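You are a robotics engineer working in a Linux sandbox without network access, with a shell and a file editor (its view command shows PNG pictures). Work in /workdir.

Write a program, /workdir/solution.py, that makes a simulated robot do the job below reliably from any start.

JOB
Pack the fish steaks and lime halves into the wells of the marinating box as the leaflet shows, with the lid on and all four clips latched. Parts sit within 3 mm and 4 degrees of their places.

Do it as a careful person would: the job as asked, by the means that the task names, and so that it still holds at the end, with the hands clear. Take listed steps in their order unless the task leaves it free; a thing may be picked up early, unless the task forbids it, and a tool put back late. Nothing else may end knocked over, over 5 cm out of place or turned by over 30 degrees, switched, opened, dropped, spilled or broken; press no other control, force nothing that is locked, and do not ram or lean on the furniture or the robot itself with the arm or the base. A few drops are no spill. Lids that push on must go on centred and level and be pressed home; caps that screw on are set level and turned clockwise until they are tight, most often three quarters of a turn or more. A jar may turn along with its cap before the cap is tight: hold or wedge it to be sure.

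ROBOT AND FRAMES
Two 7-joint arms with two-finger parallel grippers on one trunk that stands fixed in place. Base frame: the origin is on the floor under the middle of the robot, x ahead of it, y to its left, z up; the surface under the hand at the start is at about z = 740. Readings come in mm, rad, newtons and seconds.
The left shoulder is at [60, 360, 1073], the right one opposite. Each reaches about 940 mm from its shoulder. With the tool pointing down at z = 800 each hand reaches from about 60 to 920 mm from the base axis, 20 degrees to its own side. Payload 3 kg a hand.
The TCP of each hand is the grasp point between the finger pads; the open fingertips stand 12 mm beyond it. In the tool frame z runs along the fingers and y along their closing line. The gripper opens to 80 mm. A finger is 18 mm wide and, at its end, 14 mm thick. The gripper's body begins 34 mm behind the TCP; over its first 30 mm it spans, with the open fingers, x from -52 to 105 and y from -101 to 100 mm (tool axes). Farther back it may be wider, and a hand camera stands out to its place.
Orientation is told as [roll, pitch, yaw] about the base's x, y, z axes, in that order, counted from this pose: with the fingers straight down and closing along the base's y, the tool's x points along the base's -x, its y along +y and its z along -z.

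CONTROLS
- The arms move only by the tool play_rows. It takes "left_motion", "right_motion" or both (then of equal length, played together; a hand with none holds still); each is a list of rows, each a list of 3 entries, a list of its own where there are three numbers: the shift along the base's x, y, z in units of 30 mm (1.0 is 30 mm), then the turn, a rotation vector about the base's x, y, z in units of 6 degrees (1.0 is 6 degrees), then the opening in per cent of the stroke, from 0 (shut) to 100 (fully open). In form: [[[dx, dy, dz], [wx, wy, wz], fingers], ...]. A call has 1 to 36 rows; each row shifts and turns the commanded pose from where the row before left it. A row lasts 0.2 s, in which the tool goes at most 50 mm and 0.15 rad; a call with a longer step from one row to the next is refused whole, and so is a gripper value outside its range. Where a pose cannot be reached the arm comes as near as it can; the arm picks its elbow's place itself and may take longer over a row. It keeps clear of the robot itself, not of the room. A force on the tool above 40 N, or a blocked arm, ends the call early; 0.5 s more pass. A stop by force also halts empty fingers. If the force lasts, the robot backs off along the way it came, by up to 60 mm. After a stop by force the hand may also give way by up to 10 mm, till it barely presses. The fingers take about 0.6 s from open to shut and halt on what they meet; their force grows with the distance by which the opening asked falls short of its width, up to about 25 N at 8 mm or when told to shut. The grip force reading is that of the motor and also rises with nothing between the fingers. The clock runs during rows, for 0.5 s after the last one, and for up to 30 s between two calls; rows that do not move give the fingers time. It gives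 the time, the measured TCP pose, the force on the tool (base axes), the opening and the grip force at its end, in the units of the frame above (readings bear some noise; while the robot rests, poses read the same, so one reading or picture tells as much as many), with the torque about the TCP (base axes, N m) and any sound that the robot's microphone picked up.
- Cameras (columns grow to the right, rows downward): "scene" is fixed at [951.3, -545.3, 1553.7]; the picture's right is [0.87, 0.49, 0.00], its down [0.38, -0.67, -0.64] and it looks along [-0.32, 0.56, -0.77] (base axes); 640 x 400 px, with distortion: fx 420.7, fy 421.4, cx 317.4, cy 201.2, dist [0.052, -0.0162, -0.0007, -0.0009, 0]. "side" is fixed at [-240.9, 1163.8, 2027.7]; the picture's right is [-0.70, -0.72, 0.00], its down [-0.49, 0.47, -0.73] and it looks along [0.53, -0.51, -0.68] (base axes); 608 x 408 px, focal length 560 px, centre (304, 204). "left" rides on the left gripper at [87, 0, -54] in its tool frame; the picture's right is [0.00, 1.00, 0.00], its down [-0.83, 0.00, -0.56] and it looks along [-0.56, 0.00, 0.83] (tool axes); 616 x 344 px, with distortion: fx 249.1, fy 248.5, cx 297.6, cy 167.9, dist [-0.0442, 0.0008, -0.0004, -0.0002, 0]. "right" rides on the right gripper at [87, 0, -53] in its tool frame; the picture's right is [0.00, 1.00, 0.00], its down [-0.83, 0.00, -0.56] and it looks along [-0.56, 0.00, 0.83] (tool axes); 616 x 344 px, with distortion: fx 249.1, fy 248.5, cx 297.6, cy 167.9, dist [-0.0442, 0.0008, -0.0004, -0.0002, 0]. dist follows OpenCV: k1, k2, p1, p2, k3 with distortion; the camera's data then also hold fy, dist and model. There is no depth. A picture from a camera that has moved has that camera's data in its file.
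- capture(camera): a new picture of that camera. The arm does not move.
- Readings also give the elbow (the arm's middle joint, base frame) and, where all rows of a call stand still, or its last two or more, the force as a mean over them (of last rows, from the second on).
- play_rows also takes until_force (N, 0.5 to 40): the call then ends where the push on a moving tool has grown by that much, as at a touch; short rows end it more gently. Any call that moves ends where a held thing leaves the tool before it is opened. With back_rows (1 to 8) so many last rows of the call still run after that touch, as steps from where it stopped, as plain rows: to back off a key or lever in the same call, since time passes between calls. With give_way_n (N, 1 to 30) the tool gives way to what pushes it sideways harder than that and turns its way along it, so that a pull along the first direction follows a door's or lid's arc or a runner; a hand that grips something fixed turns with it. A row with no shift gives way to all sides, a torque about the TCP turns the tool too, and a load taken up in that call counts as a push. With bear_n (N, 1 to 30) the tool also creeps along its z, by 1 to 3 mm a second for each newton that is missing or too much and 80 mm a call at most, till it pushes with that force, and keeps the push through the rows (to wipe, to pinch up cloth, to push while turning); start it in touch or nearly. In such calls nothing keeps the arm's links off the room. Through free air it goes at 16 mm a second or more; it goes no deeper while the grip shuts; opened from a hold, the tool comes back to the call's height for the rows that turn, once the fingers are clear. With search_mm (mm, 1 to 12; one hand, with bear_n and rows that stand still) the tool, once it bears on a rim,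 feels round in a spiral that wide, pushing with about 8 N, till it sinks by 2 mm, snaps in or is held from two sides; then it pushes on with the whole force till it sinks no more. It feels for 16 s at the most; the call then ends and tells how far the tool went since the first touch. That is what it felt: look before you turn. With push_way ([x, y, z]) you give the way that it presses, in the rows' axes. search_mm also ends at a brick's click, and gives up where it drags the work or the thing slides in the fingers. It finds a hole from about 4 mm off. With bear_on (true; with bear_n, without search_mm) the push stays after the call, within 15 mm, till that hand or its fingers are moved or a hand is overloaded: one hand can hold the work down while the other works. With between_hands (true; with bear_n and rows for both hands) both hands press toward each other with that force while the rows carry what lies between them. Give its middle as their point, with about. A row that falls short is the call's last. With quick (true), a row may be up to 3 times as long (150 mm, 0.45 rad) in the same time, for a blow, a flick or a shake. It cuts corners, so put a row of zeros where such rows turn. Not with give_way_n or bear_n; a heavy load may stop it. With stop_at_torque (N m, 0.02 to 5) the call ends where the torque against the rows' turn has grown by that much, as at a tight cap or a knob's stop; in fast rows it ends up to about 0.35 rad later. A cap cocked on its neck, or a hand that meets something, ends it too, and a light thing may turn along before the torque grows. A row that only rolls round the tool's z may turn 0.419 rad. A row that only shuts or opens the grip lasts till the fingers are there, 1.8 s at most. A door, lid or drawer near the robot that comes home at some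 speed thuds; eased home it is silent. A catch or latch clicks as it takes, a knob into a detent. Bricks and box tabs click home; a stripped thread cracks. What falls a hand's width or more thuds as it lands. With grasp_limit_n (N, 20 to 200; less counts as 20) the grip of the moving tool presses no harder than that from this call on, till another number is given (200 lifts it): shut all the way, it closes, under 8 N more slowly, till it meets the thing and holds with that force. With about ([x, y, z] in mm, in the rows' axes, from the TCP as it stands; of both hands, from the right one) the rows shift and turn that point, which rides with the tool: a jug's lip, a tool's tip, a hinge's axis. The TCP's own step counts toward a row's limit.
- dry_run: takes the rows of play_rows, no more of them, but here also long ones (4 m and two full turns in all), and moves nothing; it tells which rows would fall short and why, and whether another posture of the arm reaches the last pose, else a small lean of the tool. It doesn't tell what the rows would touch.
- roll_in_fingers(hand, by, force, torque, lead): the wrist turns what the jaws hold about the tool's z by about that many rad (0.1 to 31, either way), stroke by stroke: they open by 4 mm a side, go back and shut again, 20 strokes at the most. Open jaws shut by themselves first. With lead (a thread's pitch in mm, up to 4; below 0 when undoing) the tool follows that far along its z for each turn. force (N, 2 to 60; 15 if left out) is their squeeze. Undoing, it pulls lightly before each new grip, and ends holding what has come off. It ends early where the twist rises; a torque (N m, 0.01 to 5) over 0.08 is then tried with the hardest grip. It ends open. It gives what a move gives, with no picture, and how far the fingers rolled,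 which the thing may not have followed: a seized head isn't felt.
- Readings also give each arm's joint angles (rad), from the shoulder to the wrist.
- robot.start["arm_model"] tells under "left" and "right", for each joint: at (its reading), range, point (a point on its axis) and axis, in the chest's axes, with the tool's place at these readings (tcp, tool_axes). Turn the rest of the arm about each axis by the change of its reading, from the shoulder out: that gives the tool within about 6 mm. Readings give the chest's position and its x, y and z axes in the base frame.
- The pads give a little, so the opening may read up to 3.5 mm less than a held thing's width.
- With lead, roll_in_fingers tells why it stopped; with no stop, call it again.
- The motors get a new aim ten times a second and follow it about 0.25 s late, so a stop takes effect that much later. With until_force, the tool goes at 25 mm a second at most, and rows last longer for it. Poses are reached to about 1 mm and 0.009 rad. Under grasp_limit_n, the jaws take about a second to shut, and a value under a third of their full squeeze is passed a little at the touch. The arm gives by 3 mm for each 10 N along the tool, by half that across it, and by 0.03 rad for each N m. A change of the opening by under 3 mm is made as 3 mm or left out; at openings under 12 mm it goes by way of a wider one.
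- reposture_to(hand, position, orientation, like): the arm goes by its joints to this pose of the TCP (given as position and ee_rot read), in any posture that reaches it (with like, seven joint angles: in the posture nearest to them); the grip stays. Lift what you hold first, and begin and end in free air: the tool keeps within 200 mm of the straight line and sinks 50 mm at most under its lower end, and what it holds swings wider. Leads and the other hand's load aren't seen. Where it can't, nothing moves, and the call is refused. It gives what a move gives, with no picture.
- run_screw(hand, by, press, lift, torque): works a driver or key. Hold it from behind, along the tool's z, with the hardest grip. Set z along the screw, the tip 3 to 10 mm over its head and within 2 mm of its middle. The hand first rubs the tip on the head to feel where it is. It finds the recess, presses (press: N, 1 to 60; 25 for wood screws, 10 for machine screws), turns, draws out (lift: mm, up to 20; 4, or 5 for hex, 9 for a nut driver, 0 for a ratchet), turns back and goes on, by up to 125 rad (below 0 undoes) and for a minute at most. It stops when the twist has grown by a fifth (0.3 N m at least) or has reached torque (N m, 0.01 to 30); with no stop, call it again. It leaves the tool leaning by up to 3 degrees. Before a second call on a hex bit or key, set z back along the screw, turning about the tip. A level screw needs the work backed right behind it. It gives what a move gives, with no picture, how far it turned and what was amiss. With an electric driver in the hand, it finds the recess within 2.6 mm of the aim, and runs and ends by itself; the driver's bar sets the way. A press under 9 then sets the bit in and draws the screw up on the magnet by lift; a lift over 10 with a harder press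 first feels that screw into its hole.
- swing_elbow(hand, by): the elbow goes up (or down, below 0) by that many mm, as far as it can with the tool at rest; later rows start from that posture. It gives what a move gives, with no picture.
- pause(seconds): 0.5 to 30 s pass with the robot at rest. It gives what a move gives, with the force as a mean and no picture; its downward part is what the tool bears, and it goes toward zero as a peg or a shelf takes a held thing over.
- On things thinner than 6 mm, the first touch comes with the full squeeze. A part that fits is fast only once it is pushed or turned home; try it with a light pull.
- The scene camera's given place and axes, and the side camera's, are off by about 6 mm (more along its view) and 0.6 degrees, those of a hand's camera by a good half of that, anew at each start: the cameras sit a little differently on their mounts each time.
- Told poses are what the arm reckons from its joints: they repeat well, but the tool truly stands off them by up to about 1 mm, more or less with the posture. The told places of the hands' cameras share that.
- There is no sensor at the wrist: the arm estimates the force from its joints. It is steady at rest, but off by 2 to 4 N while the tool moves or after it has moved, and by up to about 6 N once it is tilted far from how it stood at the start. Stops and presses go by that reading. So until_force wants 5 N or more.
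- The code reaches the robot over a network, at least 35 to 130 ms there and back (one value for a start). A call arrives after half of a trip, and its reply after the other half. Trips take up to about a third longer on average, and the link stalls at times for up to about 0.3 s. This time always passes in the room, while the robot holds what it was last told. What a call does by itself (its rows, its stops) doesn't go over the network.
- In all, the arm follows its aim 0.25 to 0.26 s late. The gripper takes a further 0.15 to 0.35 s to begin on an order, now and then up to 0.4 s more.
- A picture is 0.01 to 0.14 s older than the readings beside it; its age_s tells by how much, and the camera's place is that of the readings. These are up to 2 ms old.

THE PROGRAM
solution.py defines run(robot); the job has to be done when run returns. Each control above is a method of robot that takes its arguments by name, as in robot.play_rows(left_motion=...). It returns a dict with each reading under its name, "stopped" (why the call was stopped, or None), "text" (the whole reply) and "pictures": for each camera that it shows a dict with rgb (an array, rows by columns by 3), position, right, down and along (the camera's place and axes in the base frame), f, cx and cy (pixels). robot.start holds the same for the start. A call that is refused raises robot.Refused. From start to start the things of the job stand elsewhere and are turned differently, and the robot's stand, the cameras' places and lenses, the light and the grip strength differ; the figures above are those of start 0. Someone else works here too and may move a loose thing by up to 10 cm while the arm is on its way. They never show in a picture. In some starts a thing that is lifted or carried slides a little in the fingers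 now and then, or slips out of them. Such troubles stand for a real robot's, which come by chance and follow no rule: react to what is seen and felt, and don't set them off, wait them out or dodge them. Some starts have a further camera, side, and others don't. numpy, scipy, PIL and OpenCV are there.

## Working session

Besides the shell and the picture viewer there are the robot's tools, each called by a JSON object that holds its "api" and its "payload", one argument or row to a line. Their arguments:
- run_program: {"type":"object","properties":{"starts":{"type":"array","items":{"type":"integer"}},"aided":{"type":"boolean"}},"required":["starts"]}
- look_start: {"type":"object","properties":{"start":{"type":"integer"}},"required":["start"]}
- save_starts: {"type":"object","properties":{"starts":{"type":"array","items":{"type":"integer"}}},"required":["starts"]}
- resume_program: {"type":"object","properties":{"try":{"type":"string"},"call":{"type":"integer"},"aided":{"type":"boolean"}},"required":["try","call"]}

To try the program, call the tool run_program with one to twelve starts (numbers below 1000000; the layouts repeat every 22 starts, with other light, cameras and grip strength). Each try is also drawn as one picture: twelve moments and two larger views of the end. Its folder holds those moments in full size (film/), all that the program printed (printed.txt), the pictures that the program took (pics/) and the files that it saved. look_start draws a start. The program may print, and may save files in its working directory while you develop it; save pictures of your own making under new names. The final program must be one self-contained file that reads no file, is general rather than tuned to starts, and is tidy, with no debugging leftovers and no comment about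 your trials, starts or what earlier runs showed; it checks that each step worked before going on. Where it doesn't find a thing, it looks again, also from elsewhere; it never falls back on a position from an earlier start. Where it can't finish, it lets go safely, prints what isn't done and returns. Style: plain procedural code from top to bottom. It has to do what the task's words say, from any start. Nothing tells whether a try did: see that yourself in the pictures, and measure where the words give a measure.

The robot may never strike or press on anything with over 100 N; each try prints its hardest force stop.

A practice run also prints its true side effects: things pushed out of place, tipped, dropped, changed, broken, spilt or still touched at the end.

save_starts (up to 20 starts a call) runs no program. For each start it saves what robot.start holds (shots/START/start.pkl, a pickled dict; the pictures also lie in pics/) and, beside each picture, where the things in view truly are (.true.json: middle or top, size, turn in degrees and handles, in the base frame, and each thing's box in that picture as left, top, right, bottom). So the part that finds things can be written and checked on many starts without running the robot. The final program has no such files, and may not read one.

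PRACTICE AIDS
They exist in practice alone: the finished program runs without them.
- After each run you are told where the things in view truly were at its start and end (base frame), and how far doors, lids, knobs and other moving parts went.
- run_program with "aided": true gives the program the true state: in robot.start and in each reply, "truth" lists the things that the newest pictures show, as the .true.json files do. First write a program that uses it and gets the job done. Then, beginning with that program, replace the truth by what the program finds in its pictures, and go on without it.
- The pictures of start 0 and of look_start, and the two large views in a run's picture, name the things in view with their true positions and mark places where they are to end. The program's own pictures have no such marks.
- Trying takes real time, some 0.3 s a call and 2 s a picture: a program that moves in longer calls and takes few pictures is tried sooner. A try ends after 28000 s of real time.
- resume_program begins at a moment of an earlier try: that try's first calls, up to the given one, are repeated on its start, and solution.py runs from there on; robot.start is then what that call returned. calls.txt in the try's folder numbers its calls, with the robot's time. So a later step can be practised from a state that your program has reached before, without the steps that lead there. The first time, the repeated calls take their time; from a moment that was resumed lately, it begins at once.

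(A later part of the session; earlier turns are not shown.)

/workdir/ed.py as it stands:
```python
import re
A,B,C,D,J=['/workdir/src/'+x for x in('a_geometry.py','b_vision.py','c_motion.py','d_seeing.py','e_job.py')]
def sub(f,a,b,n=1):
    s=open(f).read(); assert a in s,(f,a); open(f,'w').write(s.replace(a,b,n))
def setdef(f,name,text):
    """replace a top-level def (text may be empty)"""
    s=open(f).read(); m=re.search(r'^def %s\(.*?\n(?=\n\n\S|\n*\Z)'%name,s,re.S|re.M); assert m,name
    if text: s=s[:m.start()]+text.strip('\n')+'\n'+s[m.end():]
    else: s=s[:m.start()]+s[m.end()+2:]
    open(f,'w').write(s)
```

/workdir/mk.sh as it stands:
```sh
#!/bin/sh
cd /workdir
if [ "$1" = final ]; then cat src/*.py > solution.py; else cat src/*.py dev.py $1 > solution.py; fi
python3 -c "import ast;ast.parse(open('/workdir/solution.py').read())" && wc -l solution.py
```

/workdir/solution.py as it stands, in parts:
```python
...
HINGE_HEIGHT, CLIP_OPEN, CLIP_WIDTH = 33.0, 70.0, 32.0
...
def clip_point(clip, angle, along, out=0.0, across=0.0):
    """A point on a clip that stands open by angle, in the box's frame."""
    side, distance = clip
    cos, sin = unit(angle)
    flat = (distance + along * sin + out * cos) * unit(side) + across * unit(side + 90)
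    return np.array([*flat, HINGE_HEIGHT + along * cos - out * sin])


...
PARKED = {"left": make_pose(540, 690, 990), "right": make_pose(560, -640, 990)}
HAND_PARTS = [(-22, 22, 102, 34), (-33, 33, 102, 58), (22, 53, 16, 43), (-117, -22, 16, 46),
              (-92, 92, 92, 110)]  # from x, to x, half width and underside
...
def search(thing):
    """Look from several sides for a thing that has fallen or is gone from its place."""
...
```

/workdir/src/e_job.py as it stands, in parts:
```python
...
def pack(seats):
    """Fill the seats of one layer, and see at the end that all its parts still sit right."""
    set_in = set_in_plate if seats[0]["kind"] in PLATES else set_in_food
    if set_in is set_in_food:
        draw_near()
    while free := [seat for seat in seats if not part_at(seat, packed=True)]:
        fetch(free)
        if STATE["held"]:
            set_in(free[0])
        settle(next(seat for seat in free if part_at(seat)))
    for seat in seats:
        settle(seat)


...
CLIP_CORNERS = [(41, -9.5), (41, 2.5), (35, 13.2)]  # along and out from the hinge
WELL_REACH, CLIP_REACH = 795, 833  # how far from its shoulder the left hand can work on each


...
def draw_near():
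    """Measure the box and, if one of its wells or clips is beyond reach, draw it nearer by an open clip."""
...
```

```bash
cd /workdir && cat >> ends.txt <<'EOF'
96 718 138 -108 | 717 140 73 | 718 139 -107 | 699 222 755 -108, 655 81 755 73, 782 195 755 -108, 738 56 755 72, 699 222 785 -107, 780 195 785 73, 737 57 785 72, 655 82 785 73 | 665 156, 771 122
86 645 291 -81 | 644 291 -81 | 644 291 -81 | 591 355 755 -81, 613 211 755 99, 676 370 755 99, 699 226 785 -80, 699 226 755 -80, 590 356 785 99, 613 212 785 102, 675 369 785 99 | 590 283, 699 299
87 720 316 179 | 720 315 -1 | 721 315 -1 | 646 274 785 -1, 792 271 785 179, 648 360 755 179, 793 272 755 179, 646 273 755 179, 793 358 755 -2, 647 360 785 179 | 721 370, 718 261
88 741 189 -118 | 742 189 -118 | 741 190 -118 | 737 273 755 62, 669 144 755 -117, 814 235 755 62, 814 234 785 62, 737 274 785 63, 746 105 755 -118, 669 145 785 -118, 746 106 785 62 | 693 215, 790 164
89 742 275 47 | 742 275 -133 | 741 275 -134 | 760 358 755 -133, 823 298 755 45, 660 252 755 -133, 723 193 755 -133, 823 299 785 47, 760 358 785 46, 661 251 785 -133, 723 194 785 47 | 702 314, 782 237
EOF
python3 ends.py 86 2>/dev/null | head -8; python3 lf.py 057; python3 - <<'EOF'
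from PIL import Image,ImageDraw
import glob
fs=sorted(glob.glob('runs/057_start87/pics/*left.png'))[-32:]
o=Image.new('RGB',(8*170,4*170))
for i,f in enumerate(fs):
    im=Image.open(f).convert('RGB').crop((128,0,472,344)).resize((170,170)); ImageDraw.Draw(im).text((2,2),f.split('/')[-1][:3],fill='yellow'); o.paste(im,(i%8*170,i//8*170))
o.save('t.png')
EOF
tail -125 runs/057_start87/calls.txt | awk '{printf "%s:%s%s ", $1, $2, ($4=="capture"?"C":"")}'
```

```text
96 deck/lid [2.2 1. ] steaks [1.4 1.  1.  1.8 1.4 1.7 1.8 0.5] limes [1.2 1.2] | on deck max 2.4 yaw 1.0
86 deck/lid [1. 1.] steaks [1.4 1.5 0.2 0.4 0.4 1.2 1.  1.3] limes [0.9 0.7] | on deck max 1.2 yaw 3.0
87 deck/lid [1.  1.4] steaks [0.8 0.4 0.8 1.3 0.4 0.8 0.8] limes [1. 1.] | on deck max 1.4 yaw 1.0
88 deck/lid [1. 1.] steaks [0.7 0.8 1.9 1.5 1.1 0.5 0.4 2.1] limes [0.6 0.9] | on deck max 1.7 yaw 1.0
89 deck/lid [0. 1.] steaks [0.4 1.1 1.3 1.  0.2 0.4 0.2 1.8] limes [1.5 0.5] | on deck max 1.8 yaw 2.0
low outward [0.01 0.3 ] sd [0.86 0.67]
up outward [-0.19  0.03] sd [0.77 0.78]
lime outward [0.32 0.11] sd [0.75 0.58]
057_start86 frame 11 located 140 matched 195 of 330 shift px [0.  0.1]
057_start87 frame 11 located 104 matched 103 of 308 shift px [ 0.5 19.7]
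057_start88 frame 11 located 137 matched 314 of 342 shift px [0.  0.1]
057_start89 frame 11 located 148 matched 229 of 301 shift px [0.  0.1]
057_start96 frame 11 located 127 matched 269 of 303 shift px [0. 0.]
057_start97 frame 11 located 140 matched 282 of 350 shift px [0.  0.1]
548:1059.0 549:1061.5 550:1062.5 551:1066.7 552:1066.8C 553:1068.5 554:1068.5C 555:1070.2 556:1070.3C 557:1072.3 558:1072.4C 559:1076.8 560:1076.9C 561:1082.3 562:1083.5 563:1085.7 564:1087.5 565:1089.1 566:1092.9 567:1093.0C 568:1095.0 569:1095.1C 570:1099.4 571:1099.5C 572:1105.1 573:1106.3 574:1107.3 575:1109.3 576:1111.3 577:1114.9 578:1117.1 579:1118.5 580:1122.3 581:1122.4C 582:1126.8 583:1126.8C 584:1132.5 585:1134.7 586:1137.9 587:1139.3 588:1140.9 589:1144.9 590:1145.0C 591:1149.4 592:1149.5C 593:1151.9 594:1152.0C 595:1155.8 596:1155.9C 597:1160.8 598:1161.9 599:1162.9 600:1164.9 601:1166.9 602:1170.5 603:1172.3 604:1173.8 605:1177.7 606:1177.7C 607:1181.1 608:1181.2C 609:1185.2 610:1186.2 611:1187.2 612:1189.4 613:1192.4 614:1193.8 615:1195.4 616:1199.5 617:1199.6C 618:1202.8 619:1202.9C 620:1205.5 621:1205.6C 622:1208.8 623:1208.8C 624:1212.7 625:1213.7 626:1214.7 627:1216.5 628:1219.0 629:1222.5 630:1224.5 631:1225.9 632:1229.2 633:1229.2C 634:1232.7 635:1232.8C 636:1236.3 637:1237.2 638:1239.4 639:1242.4 640:1243.8 641:1245.4 642:1248.8 643:1248.9C 644:1252.0 645:1252.1C 646:1254.6 647:1254.7C 648:1258.1 649:1258.2C 650:1261.2 651:1262.4 652:1264.2 653:1266.2 654:1269.8 655:1271.8 656:1273.2 657:1276.3 658:1276.3C 659:1279.5 660:1279.5C 661:1282.8 662:1283.8 663:1285.8 664:1288.8 665:1290.2 666:1291.8 667:1295.0 668:1295.0C 669:1298.5 670:1298.5C 671:1303.0 672:1304.6 
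```

View /workdir/t.png

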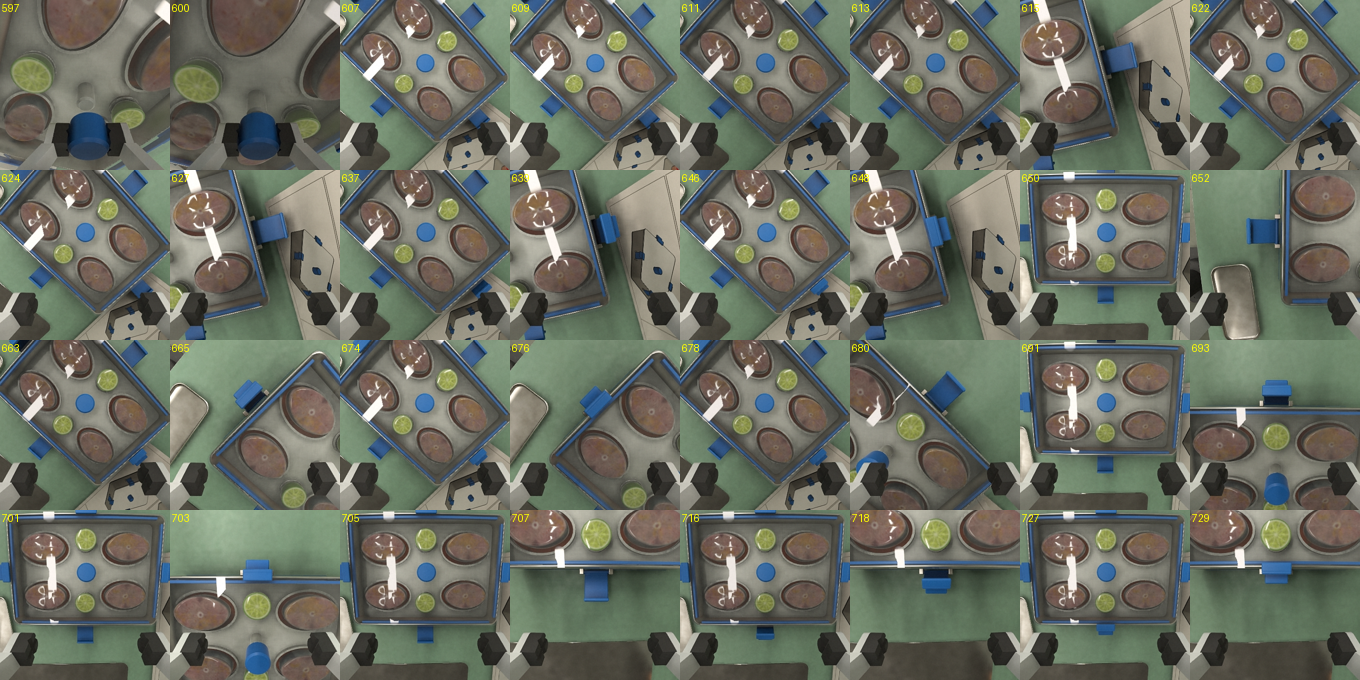

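```bash
cd /workdir && python3 - <<'EOF'
exec(open('ed.py').read())
old=open('src_bak50/e_job.py').read()
setdef(J,'draw_near',re.search(r'^def draw_near\(.*?\n(?=\n\n\S)',old,re.S|re.M)[0])
sub(J,'''        draw_near()''','''        draw_near([seat["pose"][:3] for seat in seats], WELL_REACH)''')
sub(J,'''    draw_near()''','''    draw_near([clip_point(clip, CLIP_OPEN, 34) for clip in clips], CLIP_REACH)''')
sub(J,'''WELL_REACH, CLIP_REACH = 795, 833  # how far from its shoulder the left hand can work on each
''','')
sub(C,'''HAND_PARTS =''','''WELL_REACH, CLIP_REACH = 795, 833  # how far from its shoulder the left hand can work on each
HAND_PARTS =''')
EOF
python3 chk.py; ./mk.sh final; diff solution_v050.py solution.py; cp solution.py solution_v058.py; cp -r src src_bak58
```

```text
unused set()
unused local fit {'unknown'}
1556 solution.py
543a544
> WELL_REACH, CLIP_REACH = 795, 833  # how far from its shoulder the left hand can work on each
1372c1373
<         draw_near([seat["pose"][:3] for seat in seats], 795)
---
>         draw_near([seat["pose"][:3] for seat in seats], WELL_REACH)
1454,1455c1455,1456
<     """Raise and push each clip till it is seen to be shut."""
<     draw_near([clip_point(clip, CLIP_OPEN, 34) for clip in clips], 833)
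---
>     """Raise and push each clip till it is seen to be shut. The pinch is light, so as not to shake the box."""
>     draw_near([clip_point(clip, CLIP_OPEN, 34) for clip in clips], CLIP_REACH)
1462c1463
<             if attempts == 4:
---
>             if attempts == 5:
1464,1465c1465,1467
<             if angle > 35:
<                 pull_clip(clip, [clip_point(clip, a, 36) for a in np.linspace(angle, 20, 8)], CLIP_WIDTH - 3)
---
>             if angle > 33:
>                 arc = [clip_point(clip, a, 36) for a in np.linspace(angle, 20, 8)]
>                 pull_clip(clip, arc, CLIP_WIDTH - 0.9 - attempts)
```

{"api": "run_program", "payload": {
  "starts": [119,90,91,92,93,94]
}}

```text
start 119: the program ran to its end; ended at 1271 s after 643 calls; force stops 0; side effects: none; picture: runs/058_start119/film.png
truly, at the start (base frame, mm): steel marinating box middle [742.0, 191.0, 773.0], turned -168.0 degrees; white upper deck middle [604.0, 485.0, 755.0], turned -173.0 degrees; clear box lid middle [859.0, 515.0, 756.0], turned -95.0 degrees; turmeric rubbed fish steak middle [711.0, -2.0, 749.0], turned 128.0 degrees; turmeric rubbed fish steak middle [517.0, -189.0, 751.0], turned -70.0 degrees; turmeric rubbed fish steak middle [686.0, -311.0, 750.0], turned -154.0 degrees; turmeric rubbed fish steak middle [607.0, -82.0, 751.0], turned -151.0 degrees; turmeric rubbed fish steak middle [783.0, -184.0, 751.0], turned 61.0 degrees; turmeric rubbed fish steak middle [578.0, -304.0, 750.0], turned -22.0 degrees; turmeric rubbed fish steak middle [888.0, -167.0, 749.0], turned 166.0 degrees; turmeric rubbed fish steak middle [791.0, -298.0, 751.0], turned 163.0 degrees; lime half middle [528.0, 137.0, 754.0], turned -100.0 degrees;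 lime half middle [516.0, 70.0, 754.0], turned -100.0 degrees; right box clip middle [588.0, 159.0, 781.0], turned to 70.0 degrees (shut 0.0, open 70.0); front box clip middle [717.0, 310.0, 781.0], turned to 70.0 degrees (shut 0.0, open 70.0); small steel dish middle [522.0, 104.0, 744.0], turned -100.0 degrees
truly, at the end (base frame, mm): steel marinating box middle [705.0, 186.0, 773.0], turned -169.0 degrees; white upper deck middle [706.0, 186.0, 787.0], turned -169.0 degrees; clear box lid middle [706.0, 186.0, 816.0], turned -169.0 degrees; turmeric rubbed fish steak middle [627.0, 215.0, 785.0], turned 10.0 degrees; turmeric rubbed fish steak middle [786.0, 157.0, 755.0], turned 10.0 degrees; turmeric rubbed fish steak middle [770.0, 242.0, 785.0], turned 10.0 degrees; turmeric rubbed fish steak middle [770.0, 242.0, 755.0], turned 11.0 degrees; turmeric rubbed fish steak middle [641.0, 131.0, 755.0], turned 10.0 degrees; turmeric rubbed fish steak middle [625.0, 214.0, 755.0], turned -170.0 degrees; turmeric rubbed fish steak middle [643.0, 130.0, 785.0], turned -169.0 degrees; turmeric rubbed fish steak middle [786.0, 159.0, 785.0], turned -170.0 degrees; lime half middle [696.0, 241.0, 786.0], turned -60.0 degrees; lime half middle [716.0, 134.0, 786.0], turned -106.0 degrees
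truly, parts that move: right box clip turns from 0 (shut) to 70 (open) degrees: 70 at the start, 0 to 70 on the way, 0 at the end; front box clip turns from 0 (shut) to 70 (open) degrees: 70 at the start, 0.1 to 70 on the way, 0.1 at the end; back box clip turns from 0 (shut) to 70 (open) degrees: 70 at the start, 0.1 to 70 on the way, 0.1 at the end; left box clip turns from 0 (shut) to 70 (open) degrees: 70 at the start, 0 to 70 on the way, 0 at the end
Done: the lower steaks
Done: the deck
Done: the lime halves
Done: the upper steaks
Done: the lid
Done: the clips
Done: the hands

start 90: the program ran to its end; ended at 1137 s after 581 calls; force stops 0; side effects: none; picture: runs/058_start90/film.png
truly, at the start (base frame, mm): steel marinating box middle [494.0, 289.0, 773.0], turned 27.0 degrees; white upper deck middle [351.0, 603.0, 755.0], turned -112.0 degrees; clear box lid middle [654.0, 608.0, 756.0], turned 1.0 degrees; turmeric rubbed fish steak middle [249.0, -4.0, 751.0], turned 93.0 degrees; turmeric rubbed fish steak middle [281.0, -181.0, 751.0], turned 89.0 degrees; turmeric rubbed fish steak middle [368.0, -99.0, 751.0], turned 107.0 degrees; turmeric rubbed fish steak middle [517.0, -248.0, 749.0], turned -73.0 degrees; turmeric rubbed fish steak middle [618.0, -56.0, 749.0], turned 52.0 degrees; turmeric rubbed fish steak middle [603.0, 88.0, 749.0], turned 23.0 degrees; turmeric rubbed fish steak middle [734.0, -103.0, 749.0], turned -71.0 degrees; turmeric rubbed fish steak middle [395.0, 91.0, 749.0], turned 166.0 degrees; lime half middle [259.0, 179.0, 754.0], turned -90.0 degrees; lime half middle [259.0, 111.0, 754.0], turned -90.0 degrees; right box clip middle [634.0, 360.0, 781.0], turned to 70.0 degrees (shut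 0.0, open 70.0); front box clip middle [549.0, 180.0, 781.0], turned to 70.0 degrees (shut 0.0, open 70.0); leaflet middle [812.0, 241.0, 873.0], turned -90.0 degrees
truly, at the end (base frame, mm): steel marinating box middle [494.0, 289.0, 773.0], turned 27.0 degrees; white upper deck middle [494.0, 289.0, 787.0], turned -152.0 degrees; clear box lid middle [492.0, 289.0, 816.0], turned 27.0 degrees; turmeric rubbed fish steak middle [540.0, 361.0, 755.0], turned -153.0 degrees; turmeric rubbed fish steak middle [409.0, 295.0, 755.0], turned 27.0 degrees; turmeric rubbed fish steak middle [578.0, 284.0, 755.0], turned -153.0 degrees; turmeric rubbed fish steak middle [539.0, 361.0, 785.0], turned 27.0 degrees; turmeric rubbed fish steak middle [447.0, 218.0, 755.0], turned 27.0 degrees; turmeric rubbed fish steak middle [449.0, 218.0, 785.0], turned -152.0 degrees; turmeric rubbed fish steak middle [577.0, 284.0, 785.0], turned 27.0 degrees; turmeric rubbed fish steak middle [410.0, 294.0, 785.0], turned 28.0 degrees; lime half middle [469.0, 338.0, 786.0], turned -48.0 degrees; lime half middle [518.0, 240.0, 786.0], turned -78.0 degrees; back box clip middle [449.0, 377.0, 798.0], turned to 0.0 degrees (shut 0.0, open 70.0); right box clip middle [613.0, 350.0, 798.0], turned to 0.0 degrees (shut 0.0, open 70.0)
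truly, parts that move: right box clip turns from 0 (shut) to 70 (open) degrees: 70 at the start, 0 to 70 on the way, 0 at the end; front box clip turns from 0 (shut) to 70 (open) degrees: 70 at the start, 0.1 to 70 on the way, 0.1 at the end; back box clip turns from 0 (shut) to 70 (open) degrees: 70 at the start, 0 to 70 on the way, 0 at the end; left box clip turns from 0 (shut) to 70 (open) degrees: 70 at the start, 0 to 70 on the way, 0 at the end
Done: the lower steaks
Done: the deck
Done: the lime halves
Done: the upper steaks
Trouble with the lid: the left hand was stopped on its way: stopped in row 5 (left hand): the held thing left the tool; the commanded pose is now the measured one
Done: the lid
Done: the clips
Done: the hands

start 91: the program ran to its end; ended at 1282 s after 639 calls; force stops 0; side effects: none; picture: runs/058_start91/film.png
truly, at the start (base frame, mm): steel marinating box middle [681.0, 160.0, 773.0], turned 11.0 degrees; white upper deck middle [505.0, 472.0, 755.0], turned 90.0 degrees; clear box lid middle [755.0, 579.0, 756.0], turned 68.0 degrees; turmeric rubbed fish steak middle [462.0, -50.0, 751.0], turned -8.0 degrees; turmeric rubbed fish steak middle [483.0, -203.0, 751.0], turned 19.0 degrees; turmeric rubbed fish steak middle [673.0, -185.0, 751.0], turned 114.0 degrees; turmeric rubbed fish steak middle [715.0, -309.0, 749.0], turned -6.0 degrees; turmeric rubbed fish steak middle [675.0, -70.0, 751.0], turned -160.0 degrees; turmeric rubbed fish steak middle [813.0, -15.0, 749.0], turned -102.0 degrees; turmeric rubbed fish steak middle [867.0, -118.0, 749.0], turned -169.0 degrees; turmeric rubbed fish steak middle [586.0, -196.0, 751.0], turned -101.0 degrees; lime half middle [461.0, 162.0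, 754.0], turned -89.0 degrees; lime half middle [463.0, 94.0, 754.0], turned -89.0 degrees; left box clip middle [527.0, 129.0, 781.0], turned to 70.0 degrees (shut 0.0, open 70.0); steel fish board middle [610.0, -125.0, 741.0], turned -90.0 degrees; back box clip middle [658.0, 279.0, 781.0], turned to 70.0 degrees (shut 0.0, open 70.0)
truly, at the end (base frame, mm): steel marinating box middle [681.0, 160.0, 773.0], turned 11.0 degrees; white upper deck middle [682.0, 159.0, 787.0], turned 11.0 degrees; clear box lid middle [681.0, 160.0, 816.0], turned 11.0 degrees; turmeric rubbed fish steak middle [746.0, 216.0, 755.0], turned 12.0 degrees; turmeric rubbed fish steak middle [618.0, 103.0, 755.0], turned -169.0 degrees; turmeric rubbed fish steak middle [746.0, 215.0, 785.0], turned -170.0 degrees; turmeric rubbed fish steak middle [761.0, 131.0, 785.0], turned -169.0 degrees; turmeric rubbed fish steak middle [761.0, 131.0, 755.0], turned 11.0 degrees; turmeric rubbed fish steak middle [602.0, 187.0, 785.0], turned -169.0 degrees; turmeric rubbed fish steak middle [618.0, 103.0, 785.0], turned -168.0 degrees; turmeric rubbed fish steak middle [601.0, 188.0, 755.0], turned -169.0 degrees; lime half middle [671.0, 213.0, 786.0], turned -138.0 degrees; lime half middle [692.0, 105.0, 786.0], turned -47.0 degrees
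truly, parts that move: left box clip turns from 0 (shut) to 70 (open) degrees: 70 at the start, 0 to 70 on the way, 0 at the end; back box clip turns from 0 (shut) to 70 (open) degrees: 70 at the start, 0.1 to 70 on the way, 0.1 at the end; front box clip turns from 0 (shut) to 70 (open) degrees: 70 at the start, 0.1 to 70 on the way, 0.1 at the end; right box clip turns from 0 (shut) to 70 (open) degrees: 70 at the start, 0 to 70 on the way, 0 at the end
Trouble with the lower steaks: the left hand was stopped on its way: stopped in row 7 (left hand): the held thing left the tool; the commanded pose is now the measured one
Done: the lower steaks
Done: the deck
Done: the lime halves
Done: the upper steaks
Done: the lid
Done: the clips
Done: the hands

start 92: the program ran to its end; ended at 1144 s after 622 calls; force stops 0; side effects: none; picture: runs/058_start92/film.png
truly, at the start (base frame, mm): steel marinating box middle [733.0, 225.0, 773.0], turned -77.0 degrees; white upper deck middle [532.0, 570.0, 755.0], turned 94.0 degrees; clear box lid middle [753.0, 531.0, 756.0], turned -93.0 degrees; turmeric rubbed fish steak middle [547.0, -119.0, 751.0], turned 117.0 degrees; turmeric rubbed fish steak middle [446.0, -272.0, 751.0], turned 54.0 degrees; turmeric rubbed fish steak middle [814.0, 28.0, 749.0], turned -175.0 degrees; turmeric rubbed fish steak middle [643.0, -327.0, 750.0], turned 52.0 degrees; turmeric rubbed fish steak middle [628.0, -92.0, 751.0], turned -99.0 degrees; turmeric rubbed fish steak middle [841.0, -111.0, 749.0], turned 79.0 degrees; turmeric rubbed fish steak middle [719.0, -133.0, 751.0], turned -81.0 degrees; turmeric rubbed fish steak middle [753.0, -232.0, 751.0], turned 161.0 degrees; lime half middle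 [474.0, 72.0, 754.0], turned -83.0 degrees; lime half middle [482.0, 5.0, 754.0], turned -83.0 degrees; front box clip middle [614.0, 198.0, 781.0], turned to 70.0 degrees (shut 0.0, open 70.0); steel fish board middle [599.0, -189.0, 741.0], turned -90.0 degrees; left box clip middle [698.0, 378.0, 781.0], turned to 70.0 degrees (shut 0.0, open 70.0)
truly, at the end (base frame, mm): steel marinating box middle [733.0, 225.0, 773.0], turned -77.0 degrees; white upper deck middle [733.0, 226.0, 787.0], turned 103.0 degrees; clear box lid middle [733.0, 226.0, 816.0], turned -77.0 degrees; turmeric rubbed fish steak middle [675.0, 287.0, 755.0], turned 102.0 degrees; turmeric rubbed fish steak middle [708.0, 145.0, 755.0], turned 103.0 degrees; turmeric rubbed fish steak middle [791.0, 165.0, 785.0], turned -77.0 degrees; turmeric rubbed fish steak middle [675.0, 287.0, 785.0], turned 103.0 degrees; turmeric rubbed fish steak middle [759.0, 306.0, 755.0], turned -77.0 degrees; turmeric rubbed fish steak middle [707.0, 145.0, 785.0], turned 103.0 degrees; turmeric rubbed fish steak middle [792.0, 164.0, 755.0], turned -77.0 degrees; turmeric rubbed fish steak middle [759.0, 306.0, 785.0], turned 103.0 degrees; lime half middle [679.0, 213.0, 786.0], turned 170.0 degrees; lime half middle [786.0, 239.0, 786.0], turned 35.0 degrees; left box clip middle [703.0, 355.0, 798.0], turned to 0.0 degrees (shut 0.0, open 70.0)
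truly, parts that move: front box clip turns from 0 (shut) to 70 (open) degrees: 70 at the start, 0 to 70 on the way, 0 at the end; left box clip turns from 0 (shut) to 70 (open) degrees: 70 at the start, -0 to 70 on the way, 0 at the end; right box clip turns from 0 (shut) to 70 (open) degrees: 70 at the start, 0 to 70 on the way, 0 at the end; back box clip turns from 0 (shut) to 70 (open) degrees: 70 at the start, 0.1 to 70 on the way, 0.1 at the end
Done: the lower steaks
Done: the deck
Done: the lime halves
Trouble with the upper steaks: the left hand was stopped on its way: stopped in row 4 (left hand): the held thing left the tool; the commanded pose is now the measured one
Done: the upper steaks
Done: the lid
Done: the clips
Done: the hands

start 93: the program ran to its end; ended at 1042 s after 550 calls; force stops 0; side effects: none; picture: runs/058_start93/film.png
truly, at the start (base frame, mm): steel marinating box middle [681.0, 176.0, 773.0], turned 71.0 degrees; white upper deck middle [534.0, 620.0, 755.0], turned -95.0 degrees; clear box lid middle [853.0, 520.0, 756.0], turned -75.0 degrees; turmeric rubbed fish steak middle [457.0, -51.0, 751.0], turned 14.0 degrees; turmeric rubbed fish steak middle [487.0, -208.0, 751.0], turned 67.0 degrees; turmeric rubbed fish steak middle [569.0, -85.0, 751.0], turned -95.0 degrees; turmeric rubbed fish steak middle [868.0, -173.0, 749.0], turned 170.0 degrees; turmeric rubbed fish steak middle [650.0, -68.0, 751.0], turned -81.0 degrees; turmeric rubbed fish steak middle [599.0, -253.0, 751.0], turned 84.0 degrees; turmeric rubbed fish steak middle [730.0, -70.0, 751.0], turned -81.0 degrees; turmeric rubbed fish steak middle [686.0, -187.0, 751.0], turned -92.0 degrees; lime half middle [473.0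, 171.0, 754.0], turned -94.0 degrees; lime half middle [469.0, 103.0, 754.0], turned -94.0 degrees; back box clip middle [566.0, 216.0, 781.0], turned to 70.0 degrees (shut 0.0, open 70.0); small steel dish middle [471.0, 137.0, 744.0], turned -94.0 degrees; left box clip middle [630.0, 28.0, 781.0], turned to 70.0 degrees (shut 0.0, open 70.0)
truly, at the end (base frame, mm): steel marinating box middle [681.0, 176.0, 773.0], turned 71.0 degrees; white upper deck middle [680.0, 177.0, 787.0], turned -109.0 degrees; clear box lid middle [681.0, 176.0, 816.0], turned -109.0 degrees; turmeric rubbed fish steak middle [664.0, 260.0, 755.0], turned -109.0 degrees; turmeric rubbed fish steak middle [617.0, 122.0, 755.0], turned 71.0 degrees; turmeric rubbed fish steak middle [746.0, 231.0, 755.0], turned 71.0 degrees; turmeric rubbed fish steak middle [698.0, 94.0, 785.0], turned 72.0 degrees; turmeric rubbed fish steak middle [699.0, 93.0, 755.0], turned -109.0 degrees; turmeric rubbed fish steak middle [745.0, 230.0, 785.0], turned -109.0 degrees; turmeric rubbed fish steak middle [664.0, 260.0, 785.0], turned 71.0 degrees; turmeric rubbed fish steak middle [615.0, 122.0, 785.0], turned -108.0 degrees; lime half middle [628.0, 195.0, 786.0], turned 97.0 degrees; lime half middle [733.0, 158.0, 786.0], turned 7.0 degrees
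truly, parts that move: back box clip turns from 0 (shut) to 70 (open) degrees: 70 at the start, 0 to 70 on the way, 0 at the end; left box clip turns from 0 (shut) to 70 (open) degrees: 70 at the start, 0 to 70 on the way, 0 at the end; front box clip turns from 0 (shut) to 70 (open) degrees: 70 at the start, 0.1 to 70 on the way, 0.1 at the end; right box clip turns from 0 (shut) to 70 (open) degrees: 70 at the start, 0 to 70 on the way, 0 at the end
Done: the lower steaks
Done: the deck
Done: the lime halves
Done: the upper steaks
Done: the lid
Done: the clips
Done: the hands

start 94: the program ran to its end; ended at 1167 s after 614 calls; force stops 0; side effects: none; picture: runs/058_start94/film.png
truly, at the start (base frame, mm): steel marinating box middle [701.0, 174.0, 773.0], turned 92.0 degrees; white upper deck middle [596.0, 571.0, 755.0], turned 87.0 degrees; clear box lid middle [878.0, 607.0, 756.0], turned 44.0 degrees; turmeric rubbed fish steak middle [671.0, -318.0, 749.0], turned 18.0 degrees; turmeric rubbed fish steak middle [551.0, -270.0, 750.0], turned 85.0 degrees; turmeric rubbed fish steak middle [866.0, -42.0, 749.0], turned -55.0 degrees; turmeric rubbed fish steak middle [533.0, -40.0, 751.0], turned 7.0 degrees; turmeric rubbed fish steak middle [928.0, -226.0, 749.0], turned -116.0 degrees; turmeric rubbed fish steak middle [731.0, -169.0, 751.0], turned 80.0 degrees; turmeric rubbed fish steak middle [780.0, -70.0, 751.0], turned -81.0 degrees; turmeric rubbed fish steak middle [503.0, -148.0, 751.0], turned -58.0 degrees; lime half middle [544.0, 153.0, 754.0], turned -96.0 degrees; lime half middle [538.0, 85.0, 754.0], turned -96.0 degrees; back box clip middle [579.0, 169.0, 781.0], turned to 70.0 degrees (shut 0.0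, open 70.0); small steel dish middle [541.0, 119.0, 744.0], turned -96.0 degrees; steel fish board middle [660.0, -125.0, 741.0], turned -90.0 degrees
truly, at the end (base frame, mm): steel marinating box middle [700.0, 174.0, 773.0], turned 92.0 degrees; white upper deck middle [701.0, 174.0, 787.0], turned 92.0 degrees; clear box lid middle [701.0, 175.0, 816.0], turned 92.0 degrees; turmeric rubbed fish steak middle [741.0, 250.0, 785.0], turned 92.0 degrees; turmeric rubbed fish steak middle [661.0, 99.0, 755.0], turned 91.0 degrees; turmeric rubbed fish steak middle [662.0, 100.0, 785.0], turned -88.0 degrees; turmeric rubbed fish steak middle [655.0, 247.0, 755.0], turned 92.0 degrees; turmeric rubbed fish steak middle [747.0, 103.0, 785.0], turned -88.0 degrees; turmeric rubbed fish steak middle [655.0, 246.0, 785.0], turned 91.0 degrees; turmeric rubbed fish steak middle [747.0, 102.0, 755.0], turned -89.0 degrees; turmeric rubbed fish steak middle [741.0, 249.0, 755.0], turned -88.0 degrees; lime half middle [647.0, 173.0, 786.0], turned 72.0 degrees; lime half middle [755.0, 176.0, 786.0], turned 56.0 degrees
truly, parts that move: back box clip turns from 0 (shut) to 70 (open) degrees: 70 at the start, 0 to 70 on the way, 0 at the end; left box clip turns from 0 (shut) to 70 (open) degrees: 70 at the start, 0 to 70 on the way, 0 at the end; right box clip turns from 0 (shut) to 70 (open) degrees: 70 at the start, 0 to 70 on the way, 0 at the end; front box clip turns from 0 (shut) to 70 (open) degrees: 70 at the start, 0.1 to 70 on the way, 0.1 at the end
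Done: the lower steaks
Done: the deck
Done: the lime halves
Done: the upper steaks
Done: the lid
Done: the clips
Done: the hands
```

```bash
cd /workdir && cat >> ends.txt <<'EOF'
119 705 186 -169 | 706 186 -169 | 706 186 -169 | 627 215 785 10, 786 157 755 10, 770 242 785 10, 770 242 755 11, 641 131 755 10, 625 214 755 -170, 643 130 785 -169, 786 159 785 -170 | 696 241, 716 134
90 494 289 27 | 494 289 -152 | 492 289 27 | 540 361 755 -153, 409 295 755 27, 578 284 755 -153, 539 361 785 27, 447 218 755 27, 449 218 785 -152, 577 284 785 27, 410 294 785 28 | 469 338, 518 240
91 681 160 11 | 682 159 11 | 681 160 11 | 746 216 755 12, 618 103 755 -169, 746 215 785 -170, 761 131 785 -169, 761 131 755 11, 602 187 785 -169, 618 103 785 -168, 601 188 755 -169 | 671 213, 692 105
92 733 225 -77 | 733 226 103 | 733 226 -77 | 675 287 755 102, 708 145 755 103, 791 165 785 -77, 675 287 785 103, 759 306 755 -77, 707 145 785 103, 792 164 755 -77, 759 306 785 103 | 679 213, 786 239
93 681 176 71 | 680 177 -109 | 681 176 -109 | 664 260 755 -109, 617 122 755 71, 746 231 755 71, 698 94 785 72, 699 93 755 -109, 745 230 785 -109, 664 260 785 71, 615 122 785 -108 | 628 195, 733 158
94 700 174 92 | 701 174 92 | 701 175 92 | 741 250 785 92, 661 99 755 91, 662 100 785 -88, 655 247 755 92, 747 103 785 -88, 655 246 785 91, 747 102 755 -89, 741 249 755 -88 | 647 173, 755 176
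EOF
python3 ends.py 90 2>/dev/null | head -7; python3 lf.py 058
```

```text
96 deck/lid [2.2 1. ] steaks [1.4 1.  1.  1.8 1.4 1.7 1.8 0.5] limes [1.2 1.2] | on deck max 2.4 yaw 1.0
119 deck/lid [1. 1.] steaks [1.3 1.6 0.3 1.3 1.6 2.  1.5 1.7] limes [1.8 2.1] | on deck max 2.1 yaw 1.0
90 deck/lid [0. 2.] steaks [0.7 0.9 0.6 1.5 0.8 0.7 1.6 0.6] limes [0. 1.] | on deck max 2.1 yaw 1.0
91 deck/lid [1.4 0. ] steaks [1.6 1.  0.3 0.7 0.7 1.9 1.5 1. ] limes [1.1 1.1] | on deck max 0.9 yaw 1.0
92 deck/lid [1. 1.] steaks [0.6 0.9 0.8 0.6 0.6 1.5 1.  0.6] limes [0.6 1.7] | on deck max 1.0 yaw 1.0
93 deck/lid [1.4 0. ] steaks [1.  1.1 0.6 1.1 1.  1.1 1.  1.9] limes [1.5 0.1] | on deck max 2.1 yaw 1.0
94 deck/lid [1.  1.4] steaks [1.5 1.6 1.6 0.8 2.5 1.6 0.8 1.5] limes [2.2 0.1] | on deck max 1.6 yaw 1.0
058_start119 frame 9 located 3 matched 8 of 27 shift px [  0.4 276.6]
058_start90 frame 11 located 77 matched 31 of 279 shift px [ 0.1 77.3]
058_start91 frame 11 located 142 matched 267 of 307 shift px [0.  0.1]
058_start92 frame 11 located 128 matched 339 of 380 shift px [0.  0.1]
058_start93 frame 11 located 134 matched 100 of 282 shift px [0.  0.1]
058_start94 frame 11 located 142 matched 72 of 356 shift px [ 0.  22.3]
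```

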